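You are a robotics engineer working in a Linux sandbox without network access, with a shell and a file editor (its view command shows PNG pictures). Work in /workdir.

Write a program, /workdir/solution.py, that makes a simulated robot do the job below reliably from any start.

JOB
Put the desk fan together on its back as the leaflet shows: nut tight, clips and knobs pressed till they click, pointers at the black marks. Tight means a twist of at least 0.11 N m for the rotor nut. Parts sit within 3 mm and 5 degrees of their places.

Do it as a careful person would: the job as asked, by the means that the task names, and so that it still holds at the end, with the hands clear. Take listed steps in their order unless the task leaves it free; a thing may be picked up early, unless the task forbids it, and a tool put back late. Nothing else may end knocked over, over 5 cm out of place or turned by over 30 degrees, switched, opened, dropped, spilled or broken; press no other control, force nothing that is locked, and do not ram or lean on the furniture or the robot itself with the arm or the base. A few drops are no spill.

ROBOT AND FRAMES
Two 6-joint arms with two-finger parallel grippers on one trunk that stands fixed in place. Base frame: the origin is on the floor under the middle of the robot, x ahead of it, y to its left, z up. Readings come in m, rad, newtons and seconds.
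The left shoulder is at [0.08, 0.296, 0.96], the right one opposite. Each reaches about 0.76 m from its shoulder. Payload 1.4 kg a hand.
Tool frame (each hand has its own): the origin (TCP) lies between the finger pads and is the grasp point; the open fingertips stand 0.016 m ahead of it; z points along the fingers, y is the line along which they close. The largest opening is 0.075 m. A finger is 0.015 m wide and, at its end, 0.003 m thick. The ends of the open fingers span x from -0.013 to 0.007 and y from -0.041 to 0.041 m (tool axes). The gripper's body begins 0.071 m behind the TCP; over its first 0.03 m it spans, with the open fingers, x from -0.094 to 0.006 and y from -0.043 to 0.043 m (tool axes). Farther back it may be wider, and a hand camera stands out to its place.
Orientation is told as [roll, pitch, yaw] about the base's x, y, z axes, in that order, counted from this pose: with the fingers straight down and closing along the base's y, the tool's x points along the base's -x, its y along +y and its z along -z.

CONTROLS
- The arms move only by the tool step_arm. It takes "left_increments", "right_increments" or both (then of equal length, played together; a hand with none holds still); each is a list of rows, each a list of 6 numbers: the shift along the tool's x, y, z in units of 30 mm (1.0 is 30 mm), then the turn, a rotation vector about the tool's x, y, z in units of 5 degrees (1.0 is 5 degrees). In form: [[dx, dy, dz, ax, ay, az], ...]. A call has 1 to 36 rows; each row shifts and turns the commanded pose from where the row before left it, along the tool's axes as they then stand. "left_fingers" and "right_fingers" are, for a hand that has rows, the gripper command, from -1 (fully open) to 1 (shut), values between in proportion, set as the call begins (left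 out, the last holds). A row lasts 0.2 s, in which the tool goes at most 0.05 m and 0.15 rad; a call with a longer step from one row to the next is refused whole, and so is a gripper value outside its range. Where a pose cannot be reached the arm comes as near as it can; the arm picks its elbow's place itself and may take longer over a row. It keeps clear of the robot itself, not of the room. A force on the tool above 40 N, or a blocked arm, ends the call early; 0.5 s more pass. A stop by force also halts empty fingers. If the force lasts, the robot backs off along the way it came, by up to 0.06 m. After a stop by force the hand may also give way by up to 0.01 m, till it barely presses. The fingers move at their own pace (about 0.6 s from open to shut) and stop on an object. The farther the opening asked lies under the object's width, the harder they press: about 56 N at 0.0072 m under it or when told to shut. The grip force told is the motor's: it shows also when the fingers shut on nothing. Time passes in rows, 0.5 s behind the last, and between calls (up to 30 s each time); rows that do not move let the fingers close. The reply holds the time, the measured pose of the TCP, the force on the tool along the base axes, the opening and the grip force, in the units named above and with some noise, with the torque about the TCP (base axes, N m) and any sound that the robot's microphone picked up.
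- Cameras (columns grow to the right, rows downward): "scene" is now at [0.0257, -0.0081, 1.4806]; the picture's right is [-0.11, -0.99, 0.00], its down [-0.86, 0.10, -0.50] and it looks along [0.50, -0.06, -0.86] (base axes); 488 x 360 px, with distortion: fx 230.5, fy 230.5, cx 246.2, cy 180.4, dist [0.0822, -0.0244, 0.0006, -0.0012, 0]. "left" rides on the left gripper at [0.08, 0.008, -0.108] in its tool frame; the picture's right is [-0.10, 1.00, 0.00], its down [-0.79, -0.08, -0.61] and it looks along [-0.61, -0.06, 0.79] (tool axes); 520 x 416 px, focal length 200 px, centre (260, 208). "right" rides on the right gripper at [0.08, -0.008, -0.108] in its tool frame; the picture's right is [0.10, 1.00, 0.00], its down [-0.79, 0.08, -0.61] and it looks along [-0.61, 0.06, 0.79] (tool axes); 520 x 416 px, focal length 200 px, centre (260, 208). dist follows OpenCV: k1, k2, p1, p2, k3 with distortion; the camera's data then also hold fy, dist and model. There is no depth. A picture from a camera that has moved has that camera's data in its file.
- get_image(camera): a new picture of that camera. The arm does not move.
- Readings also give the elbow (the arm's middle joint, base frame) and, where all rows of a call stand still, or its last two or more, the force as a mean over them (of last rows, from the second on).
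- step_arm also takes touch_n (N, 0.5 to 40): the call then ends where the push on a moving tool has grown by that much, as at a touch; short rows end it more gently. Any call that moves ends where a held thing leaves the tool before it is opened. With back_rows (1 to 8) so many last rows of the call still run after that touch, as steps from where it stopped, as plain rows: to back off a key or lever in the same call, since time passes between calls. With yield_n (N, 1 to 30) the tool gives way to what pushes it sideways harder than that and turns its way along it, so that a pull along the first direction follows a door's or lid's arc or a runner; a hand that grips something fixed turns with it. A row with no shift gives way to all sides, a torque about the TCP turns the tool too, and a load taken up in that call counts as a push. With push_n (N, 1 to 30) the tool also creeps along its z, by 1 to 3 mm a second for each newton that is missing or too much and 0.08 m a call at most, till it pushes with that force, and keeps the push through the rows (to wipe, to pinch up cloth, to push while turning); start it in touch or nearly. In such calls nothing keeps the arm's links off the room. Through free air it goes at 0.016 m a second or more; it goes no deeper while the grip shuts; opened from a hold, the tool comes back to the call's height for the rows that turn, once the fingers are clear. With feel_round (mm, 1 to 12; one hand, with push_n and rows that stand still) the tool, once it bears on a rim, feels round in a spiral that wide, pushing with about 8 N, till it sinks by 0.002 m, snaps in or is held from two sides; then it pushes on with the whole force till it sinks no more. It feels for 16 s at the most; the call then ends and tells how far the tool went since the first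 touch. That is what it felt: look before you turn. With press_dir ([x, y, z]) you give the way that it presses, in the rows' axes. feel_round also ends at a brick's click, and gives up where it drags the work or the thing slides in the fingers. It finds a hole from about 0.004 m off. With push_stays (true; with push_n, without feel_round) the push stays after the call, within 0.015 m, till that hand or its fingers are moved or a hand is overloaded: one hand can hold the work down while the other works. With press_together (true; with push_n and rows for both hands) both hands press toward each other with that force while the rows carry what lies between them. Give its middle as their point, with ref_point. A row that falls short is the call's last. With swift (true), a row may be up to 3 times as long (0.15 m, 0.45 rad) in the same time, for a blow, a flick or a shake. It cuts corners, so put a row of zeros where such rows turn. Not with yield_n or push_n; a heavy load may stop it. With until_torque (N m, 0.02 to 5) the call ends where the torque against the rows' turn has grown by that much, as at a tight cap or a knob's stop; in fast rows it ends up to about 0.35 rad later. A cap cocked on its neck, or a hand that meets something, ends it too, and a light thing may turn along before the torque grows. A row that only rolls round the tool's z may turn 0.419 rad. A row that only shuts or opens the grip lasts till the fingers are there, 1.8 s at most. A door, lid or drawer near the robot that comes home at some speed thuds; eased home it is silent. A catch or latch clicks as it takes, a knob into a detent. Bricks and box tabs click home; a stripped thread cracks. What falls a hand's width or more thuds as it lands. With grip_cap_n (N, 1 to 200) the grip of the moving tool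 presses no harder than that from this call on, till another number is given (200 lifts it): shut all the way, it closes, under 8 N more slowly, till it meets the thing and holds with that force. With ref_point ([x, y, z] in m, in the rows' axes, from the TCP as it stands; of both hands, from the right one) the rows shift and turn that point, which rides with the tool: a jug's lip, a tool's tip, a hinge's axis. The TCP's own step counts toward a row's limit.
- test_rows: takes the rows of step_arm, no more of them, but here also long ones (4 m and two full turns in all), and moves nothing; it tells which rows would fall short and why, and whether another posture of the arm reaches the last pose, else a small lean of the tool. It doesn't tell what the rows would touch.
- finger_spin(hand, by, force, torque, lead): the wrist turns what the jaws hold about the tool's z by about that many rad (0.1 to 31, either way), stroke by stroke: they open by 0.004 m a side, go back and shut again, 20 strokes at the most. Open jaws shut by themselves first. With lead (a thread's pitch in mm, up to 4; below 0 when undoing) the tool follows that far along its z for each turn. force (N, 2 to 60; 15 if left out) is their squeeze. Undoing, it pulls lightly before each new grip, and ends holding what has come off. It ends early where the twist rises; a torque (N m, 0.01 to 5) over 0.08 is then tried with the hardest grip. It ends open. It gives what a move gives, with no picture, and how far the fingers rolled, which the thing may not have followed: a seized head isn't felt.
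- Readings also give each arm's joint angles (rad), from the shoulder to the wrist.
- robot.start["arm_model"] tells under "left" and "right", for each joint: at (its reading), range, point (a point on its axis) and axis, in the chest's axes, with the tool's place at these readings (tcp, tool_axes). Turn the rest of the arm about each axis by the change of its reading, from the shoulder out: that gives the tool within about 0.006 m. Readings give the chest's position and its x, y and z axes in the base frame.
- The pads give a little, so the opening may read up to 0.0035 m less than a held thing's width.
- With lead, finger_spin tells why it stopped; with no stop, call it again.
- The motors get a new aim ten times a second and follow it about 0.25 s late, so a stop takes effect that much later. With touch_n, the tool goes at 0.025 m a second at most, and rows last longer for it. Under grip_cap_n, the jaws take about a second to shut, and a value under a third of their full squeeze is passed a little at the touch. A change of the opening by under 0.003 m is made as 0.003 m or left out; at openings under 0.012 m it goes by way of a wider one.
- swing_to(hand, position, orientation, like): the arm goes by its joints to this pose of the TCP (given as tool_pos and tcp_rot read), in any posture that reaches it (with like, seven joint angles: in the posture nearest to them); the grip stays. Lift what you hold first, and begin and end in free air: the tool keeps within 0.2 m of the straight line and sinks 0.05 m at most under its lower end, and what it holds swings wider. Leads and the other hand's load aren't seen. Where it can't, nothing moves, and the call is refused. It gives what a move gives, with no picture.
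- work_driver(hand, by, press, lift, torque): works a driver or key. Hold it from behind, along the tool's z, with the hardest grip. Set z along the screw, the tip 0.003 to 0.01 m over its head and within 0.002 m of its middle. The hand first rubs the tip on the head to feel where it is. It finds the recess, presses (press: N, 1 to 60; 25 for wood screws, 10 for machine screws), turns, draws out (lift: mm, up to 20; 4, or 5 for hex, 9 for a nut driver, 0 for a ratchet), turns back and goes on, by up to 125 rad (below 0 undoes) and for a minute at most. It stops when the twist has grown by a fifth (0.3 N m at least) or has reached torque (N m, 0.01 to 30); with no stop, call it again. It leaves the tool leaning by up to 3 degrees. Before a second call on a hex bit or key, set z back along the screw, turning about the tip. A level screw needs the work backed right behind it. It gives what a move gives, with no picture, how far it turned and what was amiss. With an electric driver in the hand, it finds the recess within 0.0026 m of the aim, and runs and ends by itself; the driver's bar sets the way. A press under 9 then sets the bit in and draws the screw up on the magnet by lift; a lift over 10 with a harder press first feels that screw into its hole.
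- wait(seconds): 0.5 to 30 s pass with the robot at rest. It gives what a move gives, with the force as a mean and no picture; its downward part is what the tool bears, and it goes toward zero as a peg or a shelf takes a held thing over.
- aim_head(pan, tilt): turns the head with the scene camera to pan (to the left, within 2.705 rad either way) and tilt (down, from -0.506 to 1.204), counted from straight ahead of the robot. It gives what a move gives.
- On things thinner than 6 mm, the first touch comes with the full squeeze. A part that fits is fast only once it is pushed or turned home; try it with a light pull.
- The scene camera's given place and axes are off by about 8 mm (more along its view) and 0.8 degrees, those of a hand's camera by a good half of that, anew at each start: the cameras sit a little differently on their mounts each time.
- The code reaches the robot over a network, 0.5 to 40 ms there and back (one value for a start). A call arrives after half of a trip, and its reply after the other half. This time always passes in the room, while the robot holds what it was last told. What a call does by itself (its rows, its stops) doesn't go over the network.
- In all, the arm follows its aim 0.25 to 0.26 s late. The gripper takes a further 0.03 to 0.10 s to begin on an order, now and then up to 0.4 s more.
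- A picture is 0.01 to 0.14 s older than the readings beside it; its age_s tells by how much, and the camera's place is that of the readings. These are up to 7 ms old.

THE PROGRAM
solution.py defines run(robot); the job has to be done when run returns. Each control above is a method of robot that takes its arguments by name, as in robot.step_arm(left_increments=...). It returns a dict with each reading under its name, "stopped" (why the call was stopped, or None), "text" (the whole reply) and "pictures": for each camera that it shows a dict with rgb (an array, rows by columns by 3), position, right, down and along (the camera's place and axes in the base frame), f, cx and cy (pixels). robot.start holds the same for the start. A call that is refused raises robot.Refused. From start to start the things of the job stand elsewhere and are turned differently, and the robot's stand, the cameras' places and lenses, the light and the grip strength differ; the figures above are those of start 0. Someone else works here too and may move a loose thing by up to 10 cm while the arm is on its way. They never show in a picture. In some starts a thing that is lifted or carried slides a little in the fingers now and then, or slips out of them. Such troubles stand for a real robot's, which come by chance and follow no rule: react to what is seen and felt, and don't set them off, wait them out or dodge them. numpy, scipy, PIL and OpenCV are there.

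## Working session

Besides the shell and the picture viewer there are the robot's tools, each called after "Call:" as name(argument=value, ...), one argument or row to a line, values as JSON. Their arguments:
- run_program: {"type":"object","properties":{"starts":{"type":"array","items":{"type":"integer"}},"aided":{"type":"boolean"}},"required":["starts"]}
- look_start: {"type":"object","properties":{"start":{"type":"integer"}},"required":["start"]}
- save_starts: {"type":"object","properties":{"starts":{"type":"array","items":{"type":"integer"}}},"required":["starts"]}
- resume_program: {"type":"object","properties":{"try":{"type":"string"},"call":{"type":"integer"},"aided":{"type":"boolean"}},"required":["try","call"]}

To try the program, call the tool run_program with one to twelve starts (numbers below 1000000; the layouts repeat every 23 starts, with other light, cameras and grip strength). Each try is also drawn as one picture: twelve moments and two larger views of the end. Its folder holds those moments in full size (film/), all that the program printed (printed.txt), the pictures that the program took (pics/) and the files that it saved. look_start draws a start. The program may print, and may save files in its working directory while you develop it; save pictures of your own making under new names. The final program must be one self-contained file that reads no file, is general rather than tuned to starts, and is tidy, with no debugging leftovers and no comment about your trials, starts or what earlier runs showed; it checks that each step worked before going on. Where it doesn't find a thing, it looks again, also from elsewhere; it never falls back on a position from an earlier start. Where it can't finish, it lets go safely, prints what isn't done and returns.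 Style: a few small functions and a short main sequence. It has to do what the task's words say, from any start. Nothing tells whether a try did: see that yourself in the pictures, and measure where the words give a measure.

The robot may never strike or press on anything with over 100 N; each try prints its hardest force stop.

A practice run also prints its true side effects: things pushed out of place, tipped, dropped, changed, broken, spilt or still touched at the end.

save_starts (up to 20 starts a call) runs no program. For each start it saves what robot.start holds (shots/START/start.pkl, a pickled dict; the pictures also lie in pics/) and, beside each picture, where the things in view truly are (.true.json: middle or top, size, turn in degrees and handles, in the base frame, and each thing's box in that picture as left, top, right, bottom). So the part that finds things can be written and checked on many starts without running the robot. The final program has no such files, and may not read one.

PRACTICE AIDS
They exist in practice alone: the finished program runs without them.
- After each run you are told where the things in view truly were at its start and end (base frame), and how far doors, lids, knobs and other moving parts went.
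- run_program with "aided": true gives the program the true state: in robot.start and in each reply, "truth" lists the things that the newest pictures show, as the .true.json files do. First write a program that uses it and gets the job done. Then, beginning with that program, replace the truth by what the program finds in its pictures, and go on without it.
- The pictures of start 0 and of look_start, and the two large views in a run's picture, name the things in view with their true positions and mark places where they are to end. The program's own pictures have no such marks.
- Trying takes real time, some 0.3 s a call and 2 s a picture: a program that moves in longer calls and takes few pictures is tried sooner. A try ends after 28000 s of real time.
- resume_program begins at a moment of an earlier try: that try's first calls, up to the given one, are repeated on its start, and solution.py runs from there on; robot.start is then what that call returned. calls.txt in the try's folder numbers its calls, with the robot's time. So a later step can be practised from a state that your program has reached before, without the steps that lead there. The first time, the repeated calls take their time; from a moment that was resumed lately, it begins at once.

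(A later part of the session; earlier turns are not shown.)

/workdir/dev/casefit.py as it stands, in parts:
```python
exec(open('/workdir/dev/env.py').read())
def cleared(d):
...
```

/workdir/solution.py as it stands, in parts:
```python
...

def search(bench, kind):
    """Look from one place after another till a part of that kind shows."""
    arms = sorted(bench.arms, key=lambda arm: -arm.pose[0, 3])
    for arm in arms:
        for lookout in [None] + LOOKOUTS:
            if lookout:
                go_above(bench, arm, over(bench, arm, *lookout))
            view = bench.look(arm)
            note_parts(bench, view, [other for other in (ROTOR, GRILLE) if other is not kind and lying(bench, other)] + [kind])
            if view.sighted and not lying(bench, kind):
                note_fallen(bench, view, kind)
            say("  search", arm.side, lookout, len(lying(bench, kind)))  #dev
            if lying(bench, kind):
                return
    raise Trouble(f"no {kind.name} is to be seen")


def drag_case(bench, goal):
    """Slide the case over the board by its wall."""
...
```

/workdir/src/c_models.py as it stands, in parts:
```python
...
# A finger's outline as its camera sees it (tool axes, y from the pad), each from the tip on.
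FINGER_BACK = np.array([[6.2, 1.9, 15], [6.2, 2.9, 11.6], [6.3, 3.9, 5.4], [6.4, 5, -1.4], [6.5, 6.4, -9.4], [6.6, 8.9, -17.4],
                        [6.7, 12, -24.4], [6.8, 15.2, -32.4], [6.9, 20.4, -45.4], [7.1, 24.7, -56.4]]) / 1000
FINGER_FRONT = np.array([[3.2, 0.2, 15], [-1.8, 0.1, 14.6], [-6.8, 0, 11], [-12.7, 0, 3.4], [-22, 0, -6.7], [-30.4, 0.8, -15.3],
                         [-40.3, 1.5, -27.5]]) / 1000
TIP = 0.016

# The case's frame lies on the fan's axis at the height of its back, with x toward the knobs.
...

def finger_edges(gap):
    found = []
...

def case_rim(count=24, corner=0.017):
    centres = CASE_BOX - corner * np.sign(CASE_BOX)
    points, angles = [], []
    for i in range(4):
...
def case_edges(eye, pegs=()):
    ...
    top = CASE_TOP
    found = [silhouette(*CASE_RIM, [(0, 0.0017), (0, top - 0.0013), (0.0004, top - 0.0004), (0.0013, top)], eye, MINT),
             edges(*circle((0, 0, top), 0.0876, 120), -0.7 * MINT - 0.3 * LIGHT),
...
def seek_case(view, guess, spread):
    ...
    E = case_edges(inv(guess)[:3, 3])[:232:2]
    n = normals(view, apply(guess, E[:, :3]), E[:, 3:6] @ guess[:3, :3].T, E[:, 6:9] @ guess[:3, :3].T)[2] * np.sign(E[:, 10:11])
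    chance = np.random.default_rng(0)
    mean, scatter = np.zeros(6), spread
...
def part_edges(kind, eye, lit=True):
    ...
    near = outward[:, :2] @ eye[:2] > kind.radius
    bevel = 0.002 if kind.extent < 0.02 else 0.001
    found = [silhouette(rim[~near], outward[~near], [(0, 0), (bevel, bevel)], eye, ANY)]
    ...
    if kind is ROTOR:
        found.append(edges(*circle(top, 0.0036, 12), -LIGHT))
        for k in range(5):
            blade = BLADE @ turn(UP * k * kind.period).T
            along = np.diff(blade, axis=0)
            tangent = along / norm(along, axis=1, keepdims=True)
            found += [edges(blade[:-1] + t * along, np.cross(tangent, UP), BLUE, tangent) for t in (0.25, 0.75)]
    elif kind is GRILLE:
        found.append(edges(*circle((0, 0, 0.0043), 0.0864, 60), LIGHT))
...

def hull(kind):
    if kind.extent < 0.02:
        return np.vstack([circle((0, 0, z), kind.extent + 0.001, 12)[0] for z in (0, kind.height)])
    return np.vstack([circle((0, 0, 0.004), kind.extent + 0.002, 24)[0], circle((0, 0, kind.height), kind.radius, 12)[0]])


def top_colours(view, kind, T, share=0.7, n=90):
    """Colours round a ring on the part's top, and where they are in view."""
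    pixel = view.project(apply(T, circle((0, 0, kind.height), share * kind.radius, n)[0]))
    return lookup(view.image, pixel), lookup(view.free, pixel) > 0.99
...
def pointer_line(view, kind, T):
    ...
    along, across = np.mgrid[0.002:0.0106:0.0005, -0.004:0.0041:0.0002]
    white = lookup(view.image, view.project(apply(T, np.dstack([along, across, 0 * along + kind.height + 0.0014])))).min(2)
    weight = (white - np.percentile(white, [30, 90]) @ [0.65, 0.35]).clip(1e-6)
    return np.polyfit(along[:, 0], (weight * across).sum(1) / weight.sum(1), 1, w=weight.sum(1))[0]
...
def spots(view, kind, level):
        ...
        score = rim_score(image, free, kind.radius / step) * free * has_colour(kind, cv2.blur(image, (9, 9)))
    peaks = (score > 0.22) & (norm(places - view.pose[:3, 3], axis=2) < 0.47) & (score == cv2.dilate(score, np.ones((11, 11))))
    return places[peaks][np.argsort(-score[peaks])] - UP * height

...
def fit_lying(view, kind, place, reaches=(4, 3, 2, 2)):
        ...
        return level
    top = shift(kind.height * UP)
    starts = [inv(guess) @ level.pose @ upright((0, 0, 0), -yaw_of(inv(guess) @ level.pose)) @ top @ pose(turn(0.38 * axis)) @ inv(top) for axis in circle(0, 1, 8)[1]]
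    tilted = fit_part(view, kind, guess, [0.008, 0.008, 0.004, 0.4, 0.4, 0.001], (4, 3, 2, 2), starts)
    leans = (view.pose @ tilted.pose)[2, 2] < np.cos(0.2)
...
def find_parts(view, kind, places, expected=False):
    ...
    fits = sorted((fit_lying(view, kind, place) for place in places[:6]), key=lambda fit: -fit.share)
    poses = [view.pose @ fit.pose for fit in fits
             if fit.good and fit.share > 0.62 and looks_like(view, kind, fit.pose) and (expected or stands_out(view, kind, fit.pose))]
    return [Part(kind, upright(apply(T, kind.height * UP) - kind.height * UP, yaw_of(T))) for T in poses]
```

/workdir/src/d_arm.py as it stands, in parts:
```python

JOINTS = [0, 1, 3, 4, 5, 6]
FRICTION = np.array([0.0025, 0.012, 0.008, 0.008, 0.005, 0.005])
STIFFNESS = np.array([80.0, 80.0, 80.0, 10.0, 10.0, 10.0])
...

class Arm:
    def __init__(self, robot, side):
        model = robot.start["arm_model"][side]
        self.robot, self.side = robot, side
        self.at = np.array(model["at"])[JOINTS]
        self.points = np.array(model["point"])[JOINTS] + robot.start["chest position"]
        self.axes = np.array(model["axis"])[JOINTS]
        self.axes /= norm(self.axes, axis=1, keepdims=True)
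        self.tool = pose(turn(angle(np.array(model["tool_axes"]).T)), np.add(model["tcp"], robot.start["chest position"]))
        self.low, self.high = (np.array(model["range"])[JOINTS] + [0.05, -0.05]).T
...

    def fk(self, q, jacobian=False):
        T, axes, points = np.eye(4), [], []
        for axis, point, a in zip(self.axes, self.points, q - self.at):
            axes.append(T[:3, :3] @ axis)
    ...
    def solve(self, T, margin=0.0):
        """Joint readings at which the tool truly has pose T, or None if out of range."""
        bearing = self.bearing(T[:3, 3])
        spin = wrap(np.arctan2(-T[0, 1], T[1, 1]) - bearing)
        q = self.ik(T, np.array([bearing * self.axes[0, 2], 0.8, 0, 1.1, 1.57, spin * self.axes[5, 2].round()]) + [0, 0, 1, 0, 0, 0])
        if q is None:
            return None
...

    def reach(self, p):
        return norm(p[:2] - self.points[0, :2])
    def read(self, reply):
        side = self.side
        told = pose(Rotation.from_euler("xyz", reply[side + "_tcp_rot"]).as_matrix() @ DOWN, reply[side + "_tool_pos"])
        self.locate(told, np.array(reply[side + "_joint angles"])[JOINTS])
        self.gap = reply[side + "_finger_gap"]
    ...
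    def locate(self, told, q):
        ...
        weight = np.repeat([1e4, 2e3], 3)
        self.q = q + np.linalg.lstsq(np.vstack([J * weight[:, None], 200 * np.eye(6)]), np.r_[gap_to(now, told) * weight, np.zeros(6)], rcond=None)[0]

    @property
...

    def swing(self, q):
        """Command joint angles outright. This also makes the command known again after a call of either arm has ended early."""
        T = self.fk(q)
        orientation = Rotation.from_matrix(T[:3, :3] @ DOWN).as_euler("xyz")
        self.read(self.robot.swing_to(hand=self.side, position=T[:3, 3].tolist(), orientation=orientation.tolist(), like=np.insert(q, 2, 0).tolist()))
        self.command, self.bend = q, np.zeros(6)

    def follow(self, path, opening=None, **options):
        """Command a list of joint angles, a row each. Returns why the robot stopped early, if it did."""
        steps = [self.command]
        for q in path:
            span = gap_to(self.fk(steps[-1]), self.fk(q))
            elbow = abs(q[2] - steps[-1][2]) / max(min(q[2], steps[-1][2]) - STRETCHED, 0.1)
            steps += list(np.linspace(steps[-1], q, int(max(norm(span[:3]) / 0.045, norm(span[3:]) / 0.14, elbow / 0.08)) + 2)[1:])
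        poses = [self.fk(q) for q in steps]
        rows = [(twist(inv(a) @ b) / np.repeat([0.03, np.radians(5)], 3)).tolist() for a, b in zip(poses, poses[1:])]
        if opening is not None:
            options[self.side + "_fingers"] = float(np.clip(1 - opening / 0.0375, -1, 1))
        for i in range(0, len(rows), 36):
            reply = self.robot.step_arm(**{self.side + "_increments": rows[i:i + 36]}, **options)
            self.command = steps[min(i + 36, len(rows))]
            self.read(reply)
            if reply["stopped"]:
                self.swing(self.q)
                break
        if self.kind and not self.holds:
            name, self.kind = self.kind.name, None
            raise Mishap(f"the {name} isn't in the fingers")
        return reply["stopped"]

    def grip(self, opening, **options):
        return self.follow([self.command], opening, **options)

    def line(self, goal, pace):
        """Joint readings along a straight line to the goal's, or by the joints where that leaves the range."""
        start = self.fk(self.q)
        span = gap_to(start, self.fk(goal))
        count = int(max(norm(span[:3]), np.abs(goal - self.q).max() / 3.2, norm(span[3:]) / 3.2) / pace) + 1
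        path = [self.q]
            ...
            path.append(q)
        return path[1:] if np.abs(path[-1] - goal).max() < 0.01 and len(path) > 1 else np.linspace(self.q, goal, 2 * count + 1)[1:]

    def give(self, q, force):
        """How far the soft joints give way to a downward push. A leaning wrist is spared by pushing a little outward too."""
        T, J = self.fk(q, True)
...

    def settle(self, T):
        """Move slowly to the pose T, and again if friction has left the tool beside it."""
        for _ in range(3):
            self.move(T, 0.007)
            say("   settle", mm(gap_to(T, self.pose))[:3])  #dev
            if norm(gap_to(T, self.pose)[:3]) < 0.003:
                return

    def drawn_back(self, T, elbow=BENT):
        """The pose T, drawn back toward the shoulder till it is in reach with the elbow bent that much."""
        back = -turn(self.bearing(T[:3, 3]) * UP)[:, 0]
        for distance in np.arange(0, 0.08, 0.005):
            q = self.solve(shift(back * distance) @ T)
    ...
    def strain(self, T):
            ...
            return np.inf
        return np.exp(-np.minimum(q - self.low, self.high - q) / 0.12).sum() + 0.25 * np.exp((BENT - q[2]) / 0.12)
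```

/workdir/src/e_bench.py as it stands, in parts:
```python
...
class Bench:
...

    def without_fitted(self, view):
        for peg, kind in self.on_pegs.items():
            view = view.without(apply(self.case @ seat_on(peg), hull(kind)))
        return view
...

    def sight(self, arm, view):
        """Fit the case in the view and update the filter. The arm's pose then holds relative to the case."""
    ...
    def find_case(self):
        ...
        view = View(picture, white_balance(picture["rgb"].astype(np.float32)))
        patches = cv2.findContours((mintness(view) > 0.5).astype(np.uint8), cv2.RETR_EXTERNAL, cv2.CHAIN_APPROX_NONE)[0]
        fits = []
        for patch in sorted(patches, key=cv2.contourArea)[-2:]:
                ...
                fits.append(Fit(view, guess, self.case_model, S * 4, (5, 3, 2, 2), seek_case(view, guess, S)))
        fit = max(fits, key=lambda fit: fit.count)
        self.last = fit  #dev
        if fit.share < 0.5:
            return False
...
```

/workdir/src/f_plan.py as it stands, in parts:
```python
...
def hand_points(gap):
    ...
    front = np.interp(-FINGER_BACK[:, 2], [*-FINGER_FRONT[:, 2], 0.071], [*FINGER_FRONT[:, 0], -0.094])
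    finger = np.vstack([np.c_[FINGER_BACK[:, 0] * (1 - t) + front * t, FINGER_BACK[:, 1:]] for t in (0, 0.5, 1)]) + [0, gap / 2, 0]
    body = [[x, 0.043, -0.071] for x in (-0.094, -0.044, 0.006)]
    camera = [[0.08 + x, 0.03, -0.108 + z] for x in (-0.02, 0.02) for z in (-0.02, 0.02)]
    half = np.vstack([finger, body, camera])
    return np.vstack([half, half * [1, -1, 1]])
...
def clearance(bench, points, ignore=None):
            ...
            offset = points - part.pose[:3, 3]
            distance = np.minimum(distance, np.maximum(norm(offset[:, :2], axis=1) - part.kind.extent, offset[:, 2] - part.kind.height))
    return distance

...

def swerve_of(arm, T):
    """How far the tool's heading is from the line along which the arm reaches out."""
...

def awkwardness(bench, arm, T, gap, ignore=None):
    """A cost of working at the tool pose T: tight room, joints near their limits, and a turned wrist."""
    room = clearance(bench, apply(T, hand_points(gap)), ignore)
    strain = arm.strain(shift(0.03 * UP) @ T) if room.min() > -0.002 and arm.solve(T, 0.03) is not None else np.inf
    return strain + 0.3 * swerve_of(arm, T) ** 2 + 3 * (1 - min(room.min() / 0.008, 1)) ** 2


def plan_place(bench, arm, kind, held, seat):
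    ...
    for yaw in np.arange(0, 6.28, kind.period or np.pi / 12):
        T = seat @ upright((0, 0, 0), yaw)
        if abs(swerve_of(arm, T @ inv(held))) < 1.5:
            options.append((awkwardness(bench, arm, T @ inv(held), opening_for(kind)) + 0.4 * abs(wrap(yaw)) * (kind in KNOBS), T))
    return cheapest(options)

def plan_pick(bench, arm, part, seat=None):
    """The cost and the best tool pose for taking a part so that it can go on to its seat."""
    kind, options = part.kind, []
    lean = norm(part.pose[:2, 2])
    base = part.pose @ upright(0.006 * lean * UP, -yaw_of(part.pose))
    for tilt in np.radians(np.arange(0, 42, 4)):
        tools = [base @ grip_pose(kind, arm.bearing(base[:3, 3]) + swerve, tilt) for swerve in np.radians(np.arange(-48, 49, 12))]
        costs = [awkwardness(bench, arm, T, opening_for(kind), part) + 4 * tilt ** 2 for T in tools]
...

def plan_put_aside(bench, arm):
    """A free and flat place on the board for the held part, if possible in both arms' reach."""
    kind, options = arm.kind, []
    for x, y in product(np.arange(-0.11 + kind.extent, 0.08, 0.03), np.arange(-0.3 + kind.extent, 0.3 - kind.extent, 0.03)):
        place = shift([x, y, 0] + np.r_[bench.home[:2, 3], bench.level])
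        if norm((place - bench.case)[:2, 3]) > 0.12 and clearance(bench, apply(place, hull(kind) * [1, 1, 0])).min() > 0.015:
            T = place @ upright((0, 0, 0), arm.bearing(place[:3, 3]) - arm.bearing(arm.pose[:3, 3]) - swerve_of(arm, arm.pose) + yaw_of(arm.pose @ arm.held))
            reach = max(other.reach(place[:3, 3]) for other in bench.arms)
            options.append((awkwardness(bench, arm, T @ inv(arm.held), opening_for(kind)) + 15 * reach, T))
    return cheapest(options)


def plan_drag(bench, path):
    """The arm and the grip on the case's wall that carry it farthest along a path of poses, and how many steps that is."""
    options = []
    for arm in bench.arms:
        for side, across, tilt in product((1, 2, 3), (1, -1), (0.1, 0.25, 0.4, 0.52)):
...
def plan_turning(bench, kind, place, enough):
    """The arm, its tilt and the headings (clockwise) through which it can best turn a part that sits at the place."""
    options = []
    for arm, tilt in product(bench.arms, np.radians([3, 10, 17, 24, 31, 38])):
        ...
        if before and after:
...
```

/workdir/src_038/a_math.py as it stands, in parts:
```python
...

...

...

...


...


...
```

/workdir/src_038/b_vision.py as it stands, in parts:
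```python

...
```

```bash
cd /workdir && cat > /tmp/edit5.py <<'EOF'
exec(open('/workdir/dev/ed.py').read())
cut('d','    def settle(','    def drawn_back(','''    def settle(self, T):
        """Move slowly to the pose T, and again if friction has left the tool beside it."""
        aim = T
        for _ in range(3):
            self.move(aim, 0.007)
            miss = gap_to(self.pose, T)[:3]
            say("   settle", mm(-miss))  #dev
            if norm(miss) < 0.003:
                return
            aim = shift(0.4 * miss.clip(-0.005, 0.005)) @ aim

''')
sub('f','''    """The cost and the best tool pose for taking a part so that it can go on to its seat."""
    kind, options = part.kind, []
''','''    """The cost and the best tool pose for taking a part so that it can go on to its seat, or with no seat in any way."""
    kind, options = part.kind, []
    widest = 96 if seat is None else 48
    headings = arm.bearing(part.pose[:3, 3]) + np.radians(np.arange(-widest, widest + 1, 12))
''')
sub('f','grip_pose(kind, arm.bearing(base[:3, 3]) + swerve, tilt) for swerve in np.radians(np.arange(-48, 49, 12))]','grip_pose(kind, heading, tilt) for heading in headings]')
sub('g','''        say("pick", kind.name, arm.side, round(cost, 2), mm(twist(part.pose)), np.degrees([swerve_of(arm, tool), np.arccos(-tool[2, 2])]).round())  #dev
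        if cost == np.inf:
            note(bench, part)
            raise Mishap(f"the {kind.name} has to be taken another way")
''','''        if cost == np.inf:
            note(bench, part)
            raise Mishap(f"the {kind.name} has to be taken another way")
        say("pick", kind.name, arm.side, round(cost, 2), mm(twist(part.pose)), np.degrees([swerve_of(arm, tool), np.arccos(-tool[2, 2])]).round())  #dev
''')
sub('e','''        fit = max(fits, key=lambda fit: fit.count)
        self.last = fit  #dev
        if fit.share < 0.5:''','''        fit = max(fits, key=lambda fit: fit.count, default=None)
        self.last = fit  #dev
        if fit is None or fit.share < 0.5:''')
sub('d','''            if reply["stopped"]:
                self.swing(self.q)''','''            if reply["stopped"]:
                self.command = self.q
                self.swing(self.q)''')
sub('h','except Mishap as mishap:','except (Mishap, bench.robot.Refused) as mishap:')
EOF
python /tmp/edit5.py; awk '/===== blue knob/,0' runs/041_start51/dbg.txt | cut -c1-140; awk '/===== clip 4/,/===== blue/' runs/041_start51/dbg.txt | cut -c1-140 | head -30;  python dev/tl.py 041_start51 360 368 "grille clip" | cut -c1-260; awk '/===== clip 4/,/===== blue/' runs/041_start49/dbg.txt | cut -c1-140 | head -14; awk '/===== clip 4/,/===== blue/' runs/041_start48/dbg.txt | cut -c1-140 | head -14;
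```

```text
486 ===== blue knob
489   above 1 1
490 pick blue knob left 0.41 [523.3 281.3 747.    0.    0.   35.3] [-36.   8.]
492   refit True 52 0.81 [-0.4  0.  -0.2  0.   0.  -1.1]
493    settle [-0.1 -0.4 -0.6]
494   gap 0.0269 [ 1.8 -1.4  2.8] [-0.3  0.7 -1.5]
496 DROP blue knob 0.79 [486.1 184.7 879.7]
497 HEARD thud
498 MISHAP the blue knob isn't in the fingers
502   search left None 1
502 MISHAP the blue knob is out of reach
506   search left None 1
508   above 1 1
439 ===== clip 4
440   search right None 1
440 MISHAP the clip is out of reach
445   search right None 0
447   search right (0.44, 0.28, 0.24, 0, 15) 0
449   search right (0.48, 0.12, 0.23, -35, 15) 0
451   search right (0.52, 0.27, 0.16, 0, 20) 0
453   search right (0.5, 0.4, 0.17, 10, 15) 0
455   search right (0.58, 0.2, 0.16, -10, 28) 0
457   search right (0.42, 0.3, 0.15, 0, 3) 0
459   search right (0.42, 0.15, 0.15, -25, 3) 0
460   search left None 1
464   above 3 1
465 pick clip left 2.75 [499.2 194.6 747.5   0.    0.    0. ] [-49.  36.]
467   refit True 54 0.83 [-0.8  2.8 -0.5  0.1  0.1  0. ]
468    settle [-1.   0.4 -1.5]
469   gap 0.0298 [ 0.8 -0.2  2.5] [-0.7  0.4 -1. ]
472   hold False True 31 31 0.86 [ 0.7 -0.   0.5 -0.   0.1  0. ]
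474   hold False True 25 25 0.69 [ 0.  -0.   0.   0.  -0.1 -0. ]
476   hover [-1.1  0.3 11.7]
478   hover [ 0.7 -0.2 11.3]
481   peck 0 [ 0.4 -0.3 -6.4] [-0.6  0.3  4.1] TRUE [ 1  1 -7] t1 y-152
483 HEARD snap
483   pressed snap [-4.4  1.4 16.8]
486 ===== blue knob
360 get_i left   [([0.515, -0.156, 0.754], 161.0, 0), ([0.494, -0.214, 0.754], 180.0, 0), ([0.487, -0.293, 0.754], 37.0, 0), ([0.49, 0.211, 0.754], 180.0, 0)]
361 step_ l [483 209 774] rot[ -2 -31 -10] gap0.0437 F[-2  0  2]   
362 step_ l [484 209 775] rot[ -3 -31 -10] gap0.0437 F[-2  0 -1]   
363 step_ l [486 208 777] rot[ -3 -32 -10] gap0.0298 F[1 1 1]   [([0.515, -0.156, 0.754], 161.0, 0), ([0.494, -0.214, 0.754], 180.0, 0), ([0.487, -0.293, 0.754], 37.0, 0), ([0.491, 0.21, 0.755], 180.0, 0)]
364 step_ l [484 209 890] rot[ -3 -31 -10] gap0.0298 F[ 0  0 -2]   [([0.515, -0.156, 0.754], 161.0, 0), ([0.494, -0.214, 0.754], 180.0, 0), ([0.487, -0.293, 0.754], 37.0, 0), ([0.488, 0.21, 0.867], 180.0, 0)]
365 step_ l [505 185 892] rot[ -3 -32 -13] gap0.0498 F[-3  1  0] thud  [([0.515, -0.156, 0.754], 161.0, 0), ([0.494, -0.214, 0.754], 180.0, 0), ([0.487, -0.293, 0.754], 37.0, 0), ([0.511, 0.191, 0.754], 177.0, 0)]
366 step_ l [504 185 891] rot[ -3 -31 -13] gap0.0000 F[-4  1  0]   
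367 step_ l [504 186 891] rot[ -3 -31 -13] gap0.0000 F[0 1 0]   
368 step_ l [504 186 891] rot[ -3 -31 -13] gap0.0443 F[0 0 0]   
434 ===== clip 4
435   search right None 0
438   search right (0.44, 0.28, 0.24, 0, 15) 0
440   search right (0.48, 0.12, 0.23, -35, 15) 1
444   above 2 1
445 pick clip left 1.42 [584.8 159.3 815.1   0.    0.    1.3] [ 0. 24.]
447   refit True 51 0.8 [-2.2  3.8  2.5 20.  -1.4  0.2]
447 pick clip left 1.87 [582.6 163.  817.5  20.   -1.6   1.4] [-37.  19.]
449   refit True 33 0.52 [ -2.5   2.7   3.2 -20.1   1.6  -1.5]
449 pick clip left 1.25 [580.1 165.7 820.7  -0.1  -0.    0. ] [-0. 24.]
451   refit True 49 0.75 [ 2.3 -2.1 -2.9 20.2 -1.1 -1.4]
452    settle [-1.8 -1.4 -0.8]
453   gap 0.031 [-1.5  0.5  1.5] [-1.8  2.  -0.3]
454 MISHAP the clip has to be taken another way
468 ===== clip 4
469   search right None 0
472   search right (0.44, 0.28, 0.24, 0, 15) 0
474   search right (0.48, 0.12, 0.23, -35, 15) 0
476   search right (0.52, 0.27, 0.16, 0, 20) 0
478   search right (0.5, 0.4, 0.17, 10, 15) 0
480   search right (0.58, 0.2, 0.16, -10, 28) 0
482   search right (0.42, 0.3, 0.15, 0, 3) 0
484   search right (0.42, 0.15, 0.15, -25, 3) 0
485   search left None 1
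489   above 3 1
490 pick clip left 4.27 [505.5 188.4 747.5   0.    0.   -0. ] [-49.  40.]
492   refit True 56 0.88 [-0.1  0.7  0.3  0.2  0.1  0. ]
493    settle [-0.8  1.2  0.8]
```

```bash
cd /workdir && cat > /tmp/fp.py <<'EOF'
exec(open('/workdir/dev/env.py').read())
import types
def bench_of(d):
    b=Bench.__new__(Bench); b.case=d['case']; b.loose=[]; b.on_pegs={p:(CLIP if p in PINS else KNOBS[SHAFTS.index(p)]) for p in d['pegs']}
    b.arms=[types.SimpleNamespace(reach=lambda p:0)]; return b
n=0
for run in sorted(glob.glob('/workdir/runs/041*'))+sorted(glob.glob('/workdir/runs/040*'))[:4]:
    for d in looks(run):
        if d['kind'] or d['tool'][2,3]<0.87 or not d['view'].sighted: continue
        b=bench_of(d); n+=1
        if run.endswith('51') and d['n']==440:
            note_parts(b,d['view'],[CLIP]); print('board',[p.pose[:3,3] for p in b.loose]); b.loose=[]
        kinds=[CLIP,*KNOBS] if d['n']>280 else [NUT,GRILLE,ROTOR]
        for kind in kinds:
            b.loose=[]; note_fallen(b,d['view'],kind)
            for p in b.loose: print(run[-11:],d['n'],kind.name,mm(twist(inv(b.case)@p.pose))[:3],len(d['pegs']))
print(n)
EOF
time python /tmp/fp.py
```

```text
041_start48 12 nut [119.7  56.4  68.7] 0
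041_start48 65 nut [113.8 -51.4  68.2] 0
041_start49 17 nut [-0.9 24.1 58.1] 0
041_start49 19 nut [-58.4   1.6  68.1] 0
041_start49 50 nut [116.8 -98.8  60.5] 0
041_start49 348 clip [111.2 -45.3  72.4] 0
041_start49 350 clip [118.5 -51.9  70.1] 0
041_start49 440 clip [111.5 -45.5  70.5] 3
041_start49 444 clip [107.7 -48.6  69.1] 3
041_start50 17 nut [-12.3  38.5  61.9] 0
041_start50 53 nut [ 46.4 -65.8  67.4] 0
041_start50 54 nut [ 45.1 -62.4  68.5] 0
041_start50 56 nut [120.1 -45.2  68.7] 0
041_start50 85 nut [114.2 -51.5  66.5] 0
041_start50 99 nut [114.  -51.2  66.6] 0
041_start50 374 clip [136.3 -17.2  68.9] 0
041_start50 460 clip [138.5 -18.3  66.5] 3
041_start50 464 clip [135.7 -19.4  66.6] 3
041_start51 19 nut [-37.3  43.8  63.8] 0
041_start51 52 nut [121.7 -43.2  69. ] 0
041_start51 81 nut [113.8 -50.8  68.9] 0
041_start51 91 nut [117.3 -52.1  68.7] 0
040_start33 21 nut [113.9 -50.3  68.6] 0
040_start34 12 nut [121.   55.6  68.2] 0
040_start34 69 nut [120.   92.7  68.6] 0
040_start35 19 nut [-41.2  55.5  64.1] 0
040_start35 21 nut [121.9  95.5  68.2] 0
040_start35 70 nut [ 57.8 -72.8  67.7] 0
040_start36 10 nut [-41.1 -59.6  66.2] 0
040_start36 40 nut [ 54.5 -47.8  70.1] 0
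040_start36 79 nut [108.3 -55.9  69.4] 0
267
real	6m10.743s
user	5m56.464s
sys	0m6.113s
```

```bash
cd /workdir && cat > /tmp/edit6.py <<'EOF'
exec(open('/workdir/dev/ed.py').read())
cut('g','def search(','def drag_case(','''def search(bench, kind):
    """Look from one place after another till a part of that kind shows: first round the case, then on top of it."""
    arms = sorted(bench.arms, key=lambda arm: -arm.pose[0, 3])
    for fallen, arm, lookout in product((False, True), arms, [None] + LOOKOUTS):
        if lookout:
            go_above(bench, arm, over(bench, arm, *lookout))
        view = bench.look(arm)
        if fallen:
            note_fallen(bench, view, kind)
        else:
            note_parts(bench, view, [other for other in (ROTOR, GRILLE) if other is not kind and lying(bench, other)] + [kind])
        say("  search", arm.side, lookout, len(lying(bench, kind)))  #dev
        if lying(bench, kind):
            return
    raise Trouble(f"no {kind.name} is to be seen")


''')
EOF
python /tmp/edit6.py; dev/build.sh; python -m pyflakes solution.py 2>&1 | head; wc -l solution.py; awk 'length>130' solution.py | wc -l; grep -n "say(\|show(\|keep(\|mm(\|rel(\|#dev\|\.last\b" solution.py
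```

```text
python3.13: No module named pyflakes
1497 solution.py
18
```

```bash
cd /workdir && cat > dev/lint.py <<'EOF'
import ast,collections,sys
src=open('/workdir/solution.py').read(); t=ast.parse(src)
loads=collections.Counter(n.id for n in ast.walk(t) if isinstance(n,ast.Name) and isinstance(n.ctx,ast.Load))
attrs=collections.Counter(n.attr for n in ast.walk(t) if isinstance(n,ast.Attribute) and isinstance(n.ctx,ast.Load))
for n in t.body:
    names=[n.name] if isinstance(n,(ast.FunctionDef,ast.ClassDef)) else [x.id for x in ast.walk(n) if isinstance(x,ast.Name) and isinstance(x.ctx,ast.Store)] if isinstance(n,ast.Assign) else [a.asname or a.name for a in n.names] if isinstance(n,(ast.Import,ast.ImportFrom)) else []
    for x in names:
        if not loads[x] and x!='run': print('unused',x)
for n in ast.walk(t):
    if isinstance(n,ast.Attribute) and isinstance(n.ctx,ast.Store) and not attrs[n.attr]: print('unused attr',n.attr)
    if isinstance(n,ast.ClassDef):
        for f in n.body:
            if isinstance(f,ast.FunctionDef) and not attrs[f.name] and f.name[0]!='_': print('unused method',f.name)
    if isinstance(n,ast.FunctionDef):
        L={x.id for x in ast.walk(n) if isinstance(x,ast.Name) and isinstance(x.ctx,ast.Load)}
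        for x in {x.id for x in ast.walk(n) if isinstance(x,ast.Name) and isinstance(x.ctx,ast.Store)}|{a.arg for a in n.args.args}:
            if x not in L and x!='_': print('unused local',n.name,x)
        if n.end_lineno-n.lineno>22: print('long',n.name,n.end_lineno-n.lineno+1)
import builtins
defined={x.id for x in ast.walk(t) if isinstance(x,ast.Name) and isinstance(x.ctx,ast.Store)}|{x.name for x in ast.walk(t) if isinstance(x,(ast.FunctionDef,ast.ClassDef,ast.ExceptHandler))}|{x.arg for x in ast.walk(t) if isinstance(x,ast.arg)}|{x.asname or x.name for x in ast.walk(t) if isinstance(x,ast.alias)}|set(dir(builtins))
print('undefined',set(loads)-defined)
W=int(sys.argv[1]) if len(sys.argv)>1 else 120
print(sum(len(l)>W for l in src.split('\n')),'long lines of',src.count('\n'))
EOF
python dev/lint.py
```

```text
unused ORANGE
long part_edges 25
long drag_case 27
long pick 27
long engage 29
long fit_nut 36
unused local point_knob attempt
long sight 24
unused attr edges
undefined set()
47 long lines of 1497
```

```bash
cd /workdir && cp -r src src_041 && cat > /tmp/edit7.py <<'EOF'
exec(open('/workdir/dev/ed.py').read())
def head(k,title):
    f=_f(k); s=open(f).read().lstrip('\n'); open(f,'w').write('\n\n# ---- %s ----\n\n'%title+s)
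# ---------- a
sub('a','import copy\n','''"""Put the desk fan together on its back: rotor, nut, grille, four clips and two knobs.

The arms are soft and their readings are off, so the hand cameras do the measuring: edge models of the fingers, the
case and the parts are fitted to their pictures, and every move near the case is made relative to the case as just seen.
Poses are 4 x 4 matrices; lengths are in m, angles in rad and forces in N.
"""
import copy
''')
sub('a','UP = np.array','# ---- Poses ----\n\nUP = np.array')
sub('a','''def pose(R=None, p=(0, 0, 0)):
    T = np.eye(4)
    if R is not None:
        T[:3, :3] = R
    T[:3, 3] = p
    return T
''','''def pose(R, p=(0, 0, 0)):
    T = np.eye(4)
    T[:3, :3], T[:3, 3] = R, p
    return T
''')
sub('a','return pose(None, p)','return pose(np.eye(3), p)')
sub('a','''def nudge(x):''','''def spin(yaw):
    return pose(turn(yaw * UP))


def nudge(x):''')
sub('d','''        spin = wrap(np.arctan2(-T[0, 1], T[1, 1]) - bearing)
        q = self.ik(T, np.array([bearing * self.axes[0, 2], 0.8, 0, 1.1, 1.57, spin * self.axes[5, 2].round()]) + [0, 0, 1, 0, 0, 0])
''','''        q = self.ik(T, np.array([bearing * self.axes[0, 2], 0.8, 1.0, 1.1, 1.57, self.swerve(T) * self.axes[5, 2].round()]))
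''')
sub('d','''        bearing = self.bearing(T[:3, 3])
        q = self.ik(T, np.array([bearing * self.axes[0, 2], 0.8, 1.0, 1.1, 1.57, self.swerve(T) * self.axes[5, 2].round()]))
''','''        shoulder, wrist = self.bearing(T[:3, 3]) * self.axes[0, 2], self.swerve(T) * self.axes[5, 2].round()
        q = self.ik(T, np.array([shoulder, 0.8, 1.0, 1.1, 1.57, wrist]))
''')
sub('d','''    def reach(self, p):''','''    def swerve(self, T):
        """How far the tool's heading is from the line along which the arm reaches out."""
        return wrap(np.arctan2(-T[0, 1], T[1, 1]) - self.bearing(T[:3, 3]))

    def reach(self, p):''')
cut('f','def swerve_of','def awkwardness','')
for k in 'fg': sub(k,'swerve_of(arm, ','arm.swerve(',0)
import re
for k in 'cfgh':
    f=_f(k); s=open(f).read(); open(f,'w').write(s.replace('upright((0, 0, 0), ','spin('))
# ---------- b
head('b','Fitting edge models to pictures')
sub('b','LIGHT = np.array','# Weights of red, green and blue that make a colour stand out.\nLIGHT = np.array')
sub('b','ORANGE = np.array([0.8, -0.3, -0.8])\n','')
sub('b','''    return cv2.remap(image, grid, None, cv2.INTER_LINEAR).reshape(pixels.shape[:-1] + image.shape[2:])''','''    return cv2.remap(image, grid, None, cv2.INTER_LINEAR).reshape(pixels.shape[:-1] + image.shape[2:])''')
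sub('b','''    def project(self, X):
''','''    def project(self, X):
        """The pixels of points in the camera's frame."""
''')
sub('b','''    def pixels(self, P):
''','''    def pixels(self, P):
        """The pixels of points in the base frame."""
''')
sub('b','''def normals(view, X, outward, along):
''','''def normals(view, X, outward, along):
    """Edge points as the picture has them: pixel, tangent and outward normal."""
''')
cut('b','def trace(','    clear = sliding','''def edge_response(colours, E):
    """How much each place along the rows of colours looks like the step or the line that its edge should make."""
    x = np.arange(-6, 7) / 2
    step = -x * np.exp(-x * x / 1.6)
    line = np.exp(-x * x / 2.4) * (1 - x * x / 1.2)
    line -= line.mean()
    kernels = np.where(E[:, 12:] > 0, line / line.clip(0).sum(), step / step.clip(0).sum())
    colours = colours * np.sqrt(120 / colours.mean((1, 2), keepdims=True).clip(30, 120))
    change = np.einsum("ijkl,il->ijk", sliding_window_view(colours, 13, axis=1), kernels)
    return np.where(E[:, 9:12].any(1)[:, None], np.einsum("ijk,ik->ij", change, E[:, 9:12]), 0.6 * norm(change, axis=2))


def trace(view, T, E, reach):
    """Seek each edge of E across its expected place: pixel, normal, contrast and whether it is in view."""
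    X = apply(T, E[:, :3])
    pixel, t, n = normals(view, X, E[:, 3:6] @ T[:3, :3].T, E[:, 6:9] @ T[:3, :3].T)
    steps = np.arange(-reach - 3, reach + 3.01, 0.5)
    across = pixel[:, None] + steps[:, None] * n[:, None]
    response = edge_response(sum(lookup(view.image, across + k * t[:, None]) for k in (-1, 0, 1)) / 3, E)
''')
sub('b','''    """The pose of a thing in the camera's frame, from its edges and a guess with the given spread."""''','''    """The pose of a thing in the camera's frame, from its edges and a guess with the given spread.

    count and share tell how many of the edge points were found where the pose has them.
    """''')
sub('b','''                g = np.c_[n * view.focal, -(n * view.focal * X[:, :2]).sum(1, keepdims=True) / depth] / depth @ T[:3, :3]
''','''                slope = n * view.focal / depth
                g = np.c_[slope, -(slope * X[:, :2]).sum(1, keepdims=True) / depth] @ T[:3, :3]
''')
sub('b','''        self.pose, self.edges = T, E
        self.hit = (contrast > 0) & (np.abs(miss) < 0.8)
        self.count = self.hit.sum()
''','''        self.pose = T
        self.edges, self.hit = E, (contrast > 0) & (np.abs(miss) < 0.8)  #dev
        self.count = np.sum((contrast > 0) & (np.abs(miss) < 0.8))
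''')
# ---------- c
head('c','The shapes of the fingers, the case and the parts')
cut('c','FINGER_BACK = ','TIP = ','''FINGER_BACK = np.array([[6.2, 1.9, 15], [6.2, 2.9, 11.6], [6.3, 3.9, 5.4], [6.4, 5, -1.4], [6.5, 6.4, -9.4],
                        [6.6, 8.9, -17.4], [6.7, 12, -24.4], [6.8, 15.2, -32.4], [6.9, 20.4, -45.4],
                        [7.1, 24.7, -56.4]]) / 1000
FINGER_FRONT = np.array([[3.2, 0.2, 15], [-1.8, 0.1, 14.6], [-6.8, 0, 11], [-12.7, 0, 3.4], [-22, 0, -6.7],
                         [-30.4, 0.8, -15.3], [-40.3, 1.5, -27.5]]) / 1000
''')
cut('c','def finger_edges','def case_rim','''def outline(corners, outward, colour, shares):
    """Edges at the given shares of the way from each corner to the next."""
    along = np.diff(corners, axis=0)
    tangent = along / norm(along, axis=1, keepdims=True)
    outward = np.cross(tangent, UP) if outward is None else outward
    return np.vstack([edges(corners[:-1] + share * along, outward, colour, tangent) for share in shares])


def finger_edges(gap):
    found = []
    for side in (1, -1):
        for curve, out in ((FINGER_BACK, side), (FINGER_FRONT, -side)):
            found.append(outline((curve + [0, gap / 2, 0]) * [1, side, 1], [0, out, 0], -LIGHT, (1 / 6, 1 / 2, 5 / 6)))
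        found.append(edges([[0.0052, side * (gap / 2 + 0.001), TIP]] * 6, UP, -LIGHT, [0, 1, 0]))
    return np.vstack(found)


def hide_gripper(view, mount, gap):
    finger = np.vstack([[-0.05, 0.002, -0.04], FINGER_FRONT[::-1], [0.0052, 0.001, TIP], FINGER_BACK,
                        [0.007, 0.031, -0.066]]) + [0, gap / 2, 0]
    body = [[0.006, 0.07, -0.059], [0.006, -0.07, -0.059], [0.05, -0.07, -0.105], [0.05, 0.07, -0.105]]
    for corners in (finger, finger * [1, -1, 1], body):
        view.hide(apply(inv(mount), corners))
    view.free = cv2.erode(view.free, np.ones((3, 3)))


''')
sub('c','''def case_rim(count=24, corner=0.017):
''','''def case_rim(count=24, corner=0.017):
    """Points round the case's rounded outline, and their outward directions."""
''')
sub('c','''    found = [silhouette(*CASE_RIM, [(0, 0.0017), (0, top - 0.0013), (0.0004, top - 0.0004), (0.0013, top)], eye, MINT),''','''    wall = [(0, 0.0017), (0, top - 0.0013), (0.0004, top - 0.0004), (0.0013, top)]
    found = [silhouette(*CASE_RIM, wall, eye, MINT),''')
sub('c','''    n = normals(view, apply(guess, E[:, :3]), E[:, 3:6] @ guess[:3, :3].T, E[:, 6:9] @ guess[:3, :3].T)[2] * np.sign(E[:, 10:11])
''','''    R = guess[:3, :3]
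    n = normals(view, apply(guess, E[:, :3]), E[:, 3:6] @ R.T, E[:, 6:9] @ R.T)[2] * np.sign(E[:, 10:11])
''')
sub('c','''        found.append(edges(*circle(top, 0.0036, 12), -LIGHT))
        for k in range(5):
            blade = BLADE @ turn(UP * k * kind.period).T
            along = np.diff(blade, axis=0)
            tangent = along / norm(along, axis=1, keepdims=True)
            found += [edges(blade[:-1] + t * along, np.cross(tangent, UP), BLUE, tangent) for t in (0.25, 0.75)]
''','''        found.append(edges(*circle(top, 0.0036, 12), -LIGHT))
        found += [outline(apply(spin(k * kind.period), BLADE), None, BLUE, (0.25, 0.75)) for k in range(5)]
''')
sub('c','''def hull(kind):
    if kind.extent < 0.02:
        return np.vstack([circle((0, 0, z), kind.extent + 0.001, 12)[0] for z in (0, kind.height)])
    return np.vstack([circle((0, 0, 0.004), kind.extent + 0.002, 24)[0], circle((0, 0, kind.height), kind.radius, 12)[0]])

''','''def hull(kind):
    """Points that span a part."""
    if kind.period:
        return np.vstack([circle(0.004 * UP, kind.extent + 0.002, 24)[0], circle(kind.height * UP, kind.radius, 12)[0]])
    return np.vstack([circle(z * UP, kind.extent + 0.001, 12)[0] for z in (0, kind.height)])


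# ---- Finding parts ----
''')
sub('c','bevel = 0.002 if kind.extent < 0.02 else 0.001','bevel = 0.001 if kind.period else 0.002')
sub('c','''    white = lookup(view.image, view.project(apply(T, np.dstack([along, across, 0 * along + kind.height + 0.0014])))).min(2)
''','''    top = np.dstack([along, across, np.full_like(along, kind.height + 0.0014)])
    white = lookup(view.image, view.project(apply(T, top))).min(2)
''')
sub('c','''    peaks = (score > 0.22) & (norm(places - view.pose[:3, 3], axis=2) < 0.47) & (score == cv2.dilate(score, np.ones((11, 11))))
''','''    score *= norm(places - view.pose[:3, 3], axis=2) < 0.47
    peaks = (score > 0.22) & (score == cv2.dilate(score, np.ones((11, 11))))
''') if False else None
sub('c','''    peaks = (score > 0.22) & (norm(places - view.pose[:3, 3], axis=2) < 0.47) & (score == cv2.dilate(score, np.ones((11, 11))))
''','''    near = norm(places - view.pose[:3, 3], axis=2) < 0.47
    peaks = near & (score > 0.22) & (score == cv2.dilate(score, np.ones((11, 11))))
''')
sub('c','''    fits = [Fit(view, guess @ spin(yaw_of(start)), lambda eye: part_edges(kind, eye, lit), spread, reaches, guess @ start)
            for start in starts]
''','''    model = partial(part_edges, kind, lit=lit)
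    fits = [Fit(view, guess @ spin(yaw_of(start)), model, spread, reaches, guess @ start) for start in starts]
''')
sub('a','from itertools','from functools import partial\nfrom itertools')
sub('c','''    top = shift(kind.height * UP)
    starts = [inv(guess) @ level.pose @ spin(-yaw_of(inv(guess) @ level.pose)) @ top @ pose(turn(0.38 * axis)) @ inv(top) for axis in circle(0, 1, 8)[1]]
''','''    top, found = shift(kind.height * UP), inv(guess) @ level.pose
    starts = [found @ spin(-yaw_of(found)) @ top @ pose(turn(0.38 * axis)) @ inv(top) for axis in circle(0, 1, 8)[1]]
''')
sub('c','''    poses = [view.pose @ fit.pose for fit in fits
             if fit.good and fit.share > 0.62 and looks_like(view, kind, fit.pose) and (expected or stands_out(view, kind, fit.pose))]
''','''    fits = [fit for fit in fits if fit.good and fit.share > 0.62 and looks_like(view, kind, fit.pose)]
    poses = [view.pose @ fit.pose for fit in fits if expected or stands_out(view, kind, fit.pose)]
''')
# ---------- d
head('d','Moving a soft arm')
sub('d','''JOINTS = [0, 1, 3, 4, 5, 6]
''','''# The joints that move among those that are read, with their friction (rad of command) and stiffness (N m per rad).
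JOINTS = [0, 1, 3, 4, 5, 6]
''')
sub('d','''class Arm:
''','''class Arm:
    """One arm. Its true joint angles are the readings q, plus lasting offsets, plus the play seen at the last look."""

''')
sub('d','''        model = robot.start["arm_model"][side]
''','''        model, chest = robot.start["arm_model"][side], np.array(robot.start["chest position"])
''')
sub('d','[JOINTS] + robot.start["chest position"]','[JOINTS] + chest')
sub('d','np.add(model["tcp"], robot.start["chest position"])','chest + model["tcp"]')
sub('d','''    def fk(self, q, jacobian=False):
''','''    def fk(self, q, jacobian=False):
        """The tool's pose at the joint angles q."""
''')
sub('d','''        side = self.side
        told = pose(Rotation.from_euler("xyz", reply[side + "_tcp_rot"]).as_matrix() @ DOWN, reply[side + "_tool_pos"])
''','''        side = self.side
        told = pose(Rotation.from_euler("xyz", reply[side + "_tcp_rot"]).as_matrix() @ DOWN, reply[side + "_tool_pos"])
''')
sub('d','''        self.q = q + np.linalg.lstsq(np.vstack([J * weight[:, None], 200 * np.eye(6)]), np.r_[gap_to(now, told) * weight, np.zeros(6)], rcond=None)[0]
''','''        rows = np.vstack([J * weight[:, None], 200 * np.eye(6)])
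        self.q = q + np.linalg.lstsq(rows, np.r_[gap_to(now, told) * weight, np.zeros(6)], rcond=None)[0]
''')
cut('d','    def swing(','    def grip(','''    def swing(self, q):
        """Command joint angles outright. That also makes the command known after a call of either arm ended early."""
        T = self.fk(q)
        orientation = Rotation.from_matrix(T[:3, :3] @ DOWN).as_euler("xyz")
        self.read(self.robot.swing_to(hand=self.side, position=T[:3, 3].tolist(), orientation=orientation.tolist(),
                                      like=np.insert(q, 2, 0).tolist()))
        self.command, self.bend = q, np.zeros(6)

    def subdivide(self, path):
        """The command and the path after it, in steps that are short enough for a row each."""
        steps = [self.command]
        for q in path:
            span = gap_to(self.fk(steps[-1]), self.fk(q))
            elbow = abs(q[2] - steps[-1][2]) / max(min(q[2], steps[-1][2]) - STRETCHED, 0.1)
            count = int(max(norm(span[:3]) / 0.045, norm(span[3:]) / 0.14, elbow / 0.08)) + 1
            steps += list(np.linspace(steps[-1], q, count + 1)[1:])
        return steps

    def follow(self, path, opening=None, **options):
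        """Command a list of joint angles. Returns why the robot stopped early, if it did."""
        steps = self.subdivide(path)
        poses = [self.fk(q) for q in steps]
        rows = [(twist(inv(a) @ b) / np.repeat([0.03, np.radians(5)], 3)).tolist() for a, b in zip(poses, poses[1:])]
        if opening is not None:
            options[self.side + "_fingers"] = float(np.clip(1 - opening / 0.0375, -1, 1))
        for i in range(0, len(rows), 36):
            reply = self.robot.step_arm(**{self.side + "_increments": rows[i:i + 36]}, **options)
            self.read(reply)
            self.command = self.q if reply["stopped"] else steps[min(i + 36, len(rows))]
            if reply["stopped"]:
                self.swing(self.q)
                break
        if self.kind and not self.holds:
            name, self.kind = self.kind.name, None
            raise Mishap(f"the {name} isn't in the fingers")
        return reply["stopped"]

''')
sub('d','''        return path[1:] if np.abs(path[-1] - goal).max() < 0.01 and len(path) > 1 else np.linspace(self.q, goal, 2 * count + 1)[1:]
''','''        arrived = len(path) > 1 and np.abs(path[-1] - goal).max() < 0.01
        return path[1:] if arrived else np.linspace(self.q, goal, 2 * count + 1)[1:]
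''')
sub('d','''How far the soft joints give way to a downward push. A leaning wrist is spared by pushing a little outward too.''','''How far the joints give way to a downward push. A leaning wrist is spared by pushing a little outward too.''')
sub('d','''        return np.exp(-np.minimum(q - self.low, self.high - q) / 0.12).sum() + 0.25 * np.exp((BENT - q[2]) / 0.12)''','''        return np.exp(-np.minimum(q - self.low, self.high - q) / 0.12).sum() + 0.25 * np.exp((BENT - q[2]) / 0.12)''')
# ---------- e
head('e','Keeping track of the case and the arms')
sub('e','''    def without_fitted(self, view):
''','''    def without_fitted(self, view):
        """The view with the clips and knobs on their pegs hidden."""
''')
cut('e','    def sight(','        gain = ','''    def fit_case(self, view, guess, spread):
        fit = Fit(view, guess, self.case_model, spread, (8, 5, 3, 2))
        if fit.share < 0.75:
            other = Fit(view, guess, self.case_model, spread, (8, 5, 3, 2), seek_case(view, guess, spread))
            return other if other.count > fit.count else fit
        return fit

    def sight(self, arm, view):
        """Fit the case in the view and update the filter. The arm's pose then holds relative to the case."""
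        tool, J = arm.fk(arm.q + arm.offset, True)
        by_joints = -lever(self.case, tool[:3, 3]) @ J
        first = 6 * self.arms.index(arm)
        H = np.zeros((6, 16))
        H[:, first:first + 6] = by_joints
        H[[0, 1, 2, 5], [12, 13, 14, 15]] = 1
        S = H @ self.spread @ H.T + by_joints * PLAY ** 2 @ by_joints.T + np.diag([0.0007] * 3 + [0.001] * 3) ** 2
        guess = inv(view.pose) @ self.case
        fit = self.fit_case(view, guess, S)
        self.last = fit  #dev
        if fit.share < 0.5 or fit.count < 40:
            return False
''')
sub('e','''        patches = cv2.findContours((mintness(view) > 0.5).astype(np.uint8), cv2.RETR_EXTERNAL, cv2.CHAIN_APPROX_NONE)[0]
''','''        mint = (mintness(view) > 0.5).astype(np.uint8)
        patches = cv2.findContours(mint, cv2.RETR_EXTERNAL, cv2.CHAIN_APPROX_NONE)[0]
''')
# ---------- f
head('f','Choosing grips')
sub('f','''    finger = np.vstack([np.c_[FINGER_BACK[:, 0] * (1 - t) + front * t, FINGER_BACK[:, 1:]] for t in (0, 0.5, 1)]) + [0, gap / 2, 0]
''','''    finger = np.vstack([np.c_[FINGER_BACK[:, 0] * (1 - t) + front * t, FINGER_BACK[:, 1:]] for t in (0, 0.5, 1)])
''')
sub('f','half = np.vstack([finger, body, camera])','half = np.vstack([finger + [0, gap / 2, 0], body, camera])')
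sub('f','''            distance = np.minimum(distance, np.maximum(norm(offset[:, :2], axis=1) - part.kind.extent, offset[:, 2] - part.kind.height))
''','''            beside, above = norm(offset[:, :2], axis=1) - part.kind.extent, offset[:, 2] - part.kind.height
            distance = np.minimum(distance, np.maximum(beside, above))
''')
sub('f','''    room = clearance(bench, apply(T, hand_points(gap)), ignore)
    strain = arm.strain(shift(0.03 * UP) @ T) if room.min() > -0.002 and arm.solve(T, 0.03) is not None else np.inf
    return strain + 0.3 * arm.swerve(T) ** 2 + 3 * (1 - min(room.min() / 0.008, 1)) ** 2
''','''    room = clearance(bench, apply(T, hand_points(gap)), ignore).min()
    if room < -0.002 or arm.solve(T, 0.03) is None:
        return np.inf
    return arm.strain(shift(0.03 * UP) @ T) + 0.3 * arm.swerve(T) ** 2 + 3 * (1 - min(room / 0.008, 1)) ** 2
''')
sub('f','''            options.append((awkwardness(bench, arm, T @ inv(held), opening_for(kind)) + 0.4 * abs(wrap(yaw)) * (kind in KNOBS), T))
''','''            off_mark = abs(wrap(yaw)) if kind in KNOBS else 0
            options.append((awkwardness(bench, arm, T @ inv(held), opening_for(kind)) + 0.4 * off_mark, T))
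''')
sub('f','''"""The cost and the best tool pose for taking a part so that it can go on to its seat, or with no seat in any way."""''','''"""The cost and the best tool pose for taking a part so that it can go on to its seat (with None: in any way)."""''')
cut('f','def plan_put_aside','def plan_drag','''def plan_put_aside(bench, arm):
    """A free and flat place on the board for the held part, if possible in both arms' reach."""
    kind, options = arm.kind, []
    yaw = yaw_of(arm.pose @ arm.held) - arm.bearing(arm.pose[:3, 3]) - arm.swerve(arm.pose)
    xs, ys = np.arange(-0.11 + kind.extent, 0.08, 0.03), np.arange(-0.3 + kind.extent, 0.3 - kind.extent, 0.03)
    for x, y in product(xs, ys):
        place = np.r_[bench.home[:2, 3] + [x, y], bench.level]
        room = clearance(bench, place + hull(kind) * [1, 1, 0]).min()
        if room > 0.015 and norm(place[:2] - bench.case[:2, 3]) > 0.12:
            T = upright(place, yaw + arm.bearing(place))
            reach = max(other.reach(place) for other in bench.arms)
            options.append((awkwardness(bench, arm, T @ inv(arm.held), opening_for(kind)) + 15 * reach, T))
    return cheapest(options)


''')
sub('f','''"""The arm and the grip on the case's wall that carry it farthest along a path of poses, and how many steps that is."""''','''"""The arm and the grip on the case's wall that carry it farthest along a path, and how many poses that is."""''')
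sub('f','''"""The arm, its tilt and the headings (clockwise) through which it can best turn a part that sits at the place."""''','''"""The arm, its tilt and the headings (clockwise) through which it can best turn a part that sits at the place."""''')
sub('f','''        sides = [arm.bearing(place) + way * np.arange(0.06, enough / 2, 0.12) for way in (1, -1)]
        before, after = (list(takewhile(lambda heading: easy(arm, shift(place) @ grip_pose(kind, heading, tilt)), side)) for side in sides)
''','''        sides = [arm.bearing(place) + way * np.arange(0.06, enough / 2, 0.12) for way in (1, -1)]
        before, after = (list(takewhile(lambda h: easy(arm, shift(place) @ grip_pose(kind, h, tilt)), headings))
                         for headings in sides)
''')
EOF
python /tmp/edit7.py && dev/build.sh && python dev/lint.py && grep -n "spin = \|spin)" src/*.py; awk 'length>120 && !/#dev/ {print FILENAME": "FNR": "length}' src/*.py
```

```text
long drag_case 27
long pick 27
long engage 29
long fit_nut 36
unused local point_knob attempt
undefined set()
13 long lines of 1563
src/g_hands.py:187:    spin = np.diag([0, 0, 0, 0, 0, 0.04 * bool(arm.kind.period)]) ** 2
src/g_hands.py: 55: 124
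src/g_hands.py: 63: 125
src/g_hands.py: 82: 127
src/g_hands.py: 167: 146
src/g_hands.py: 188: 124
src/g_hands.py: 226: 125
src/g_hands.py: 244: 133
src/g_hands.py: 280: 147
src/g_hands.py: 290: 127
src/g_hands.py: 308: 131
src/h_steps.py: 80: 127
src/h_steps.py: 111: 133
src/h_steps.py: 148: 128
```

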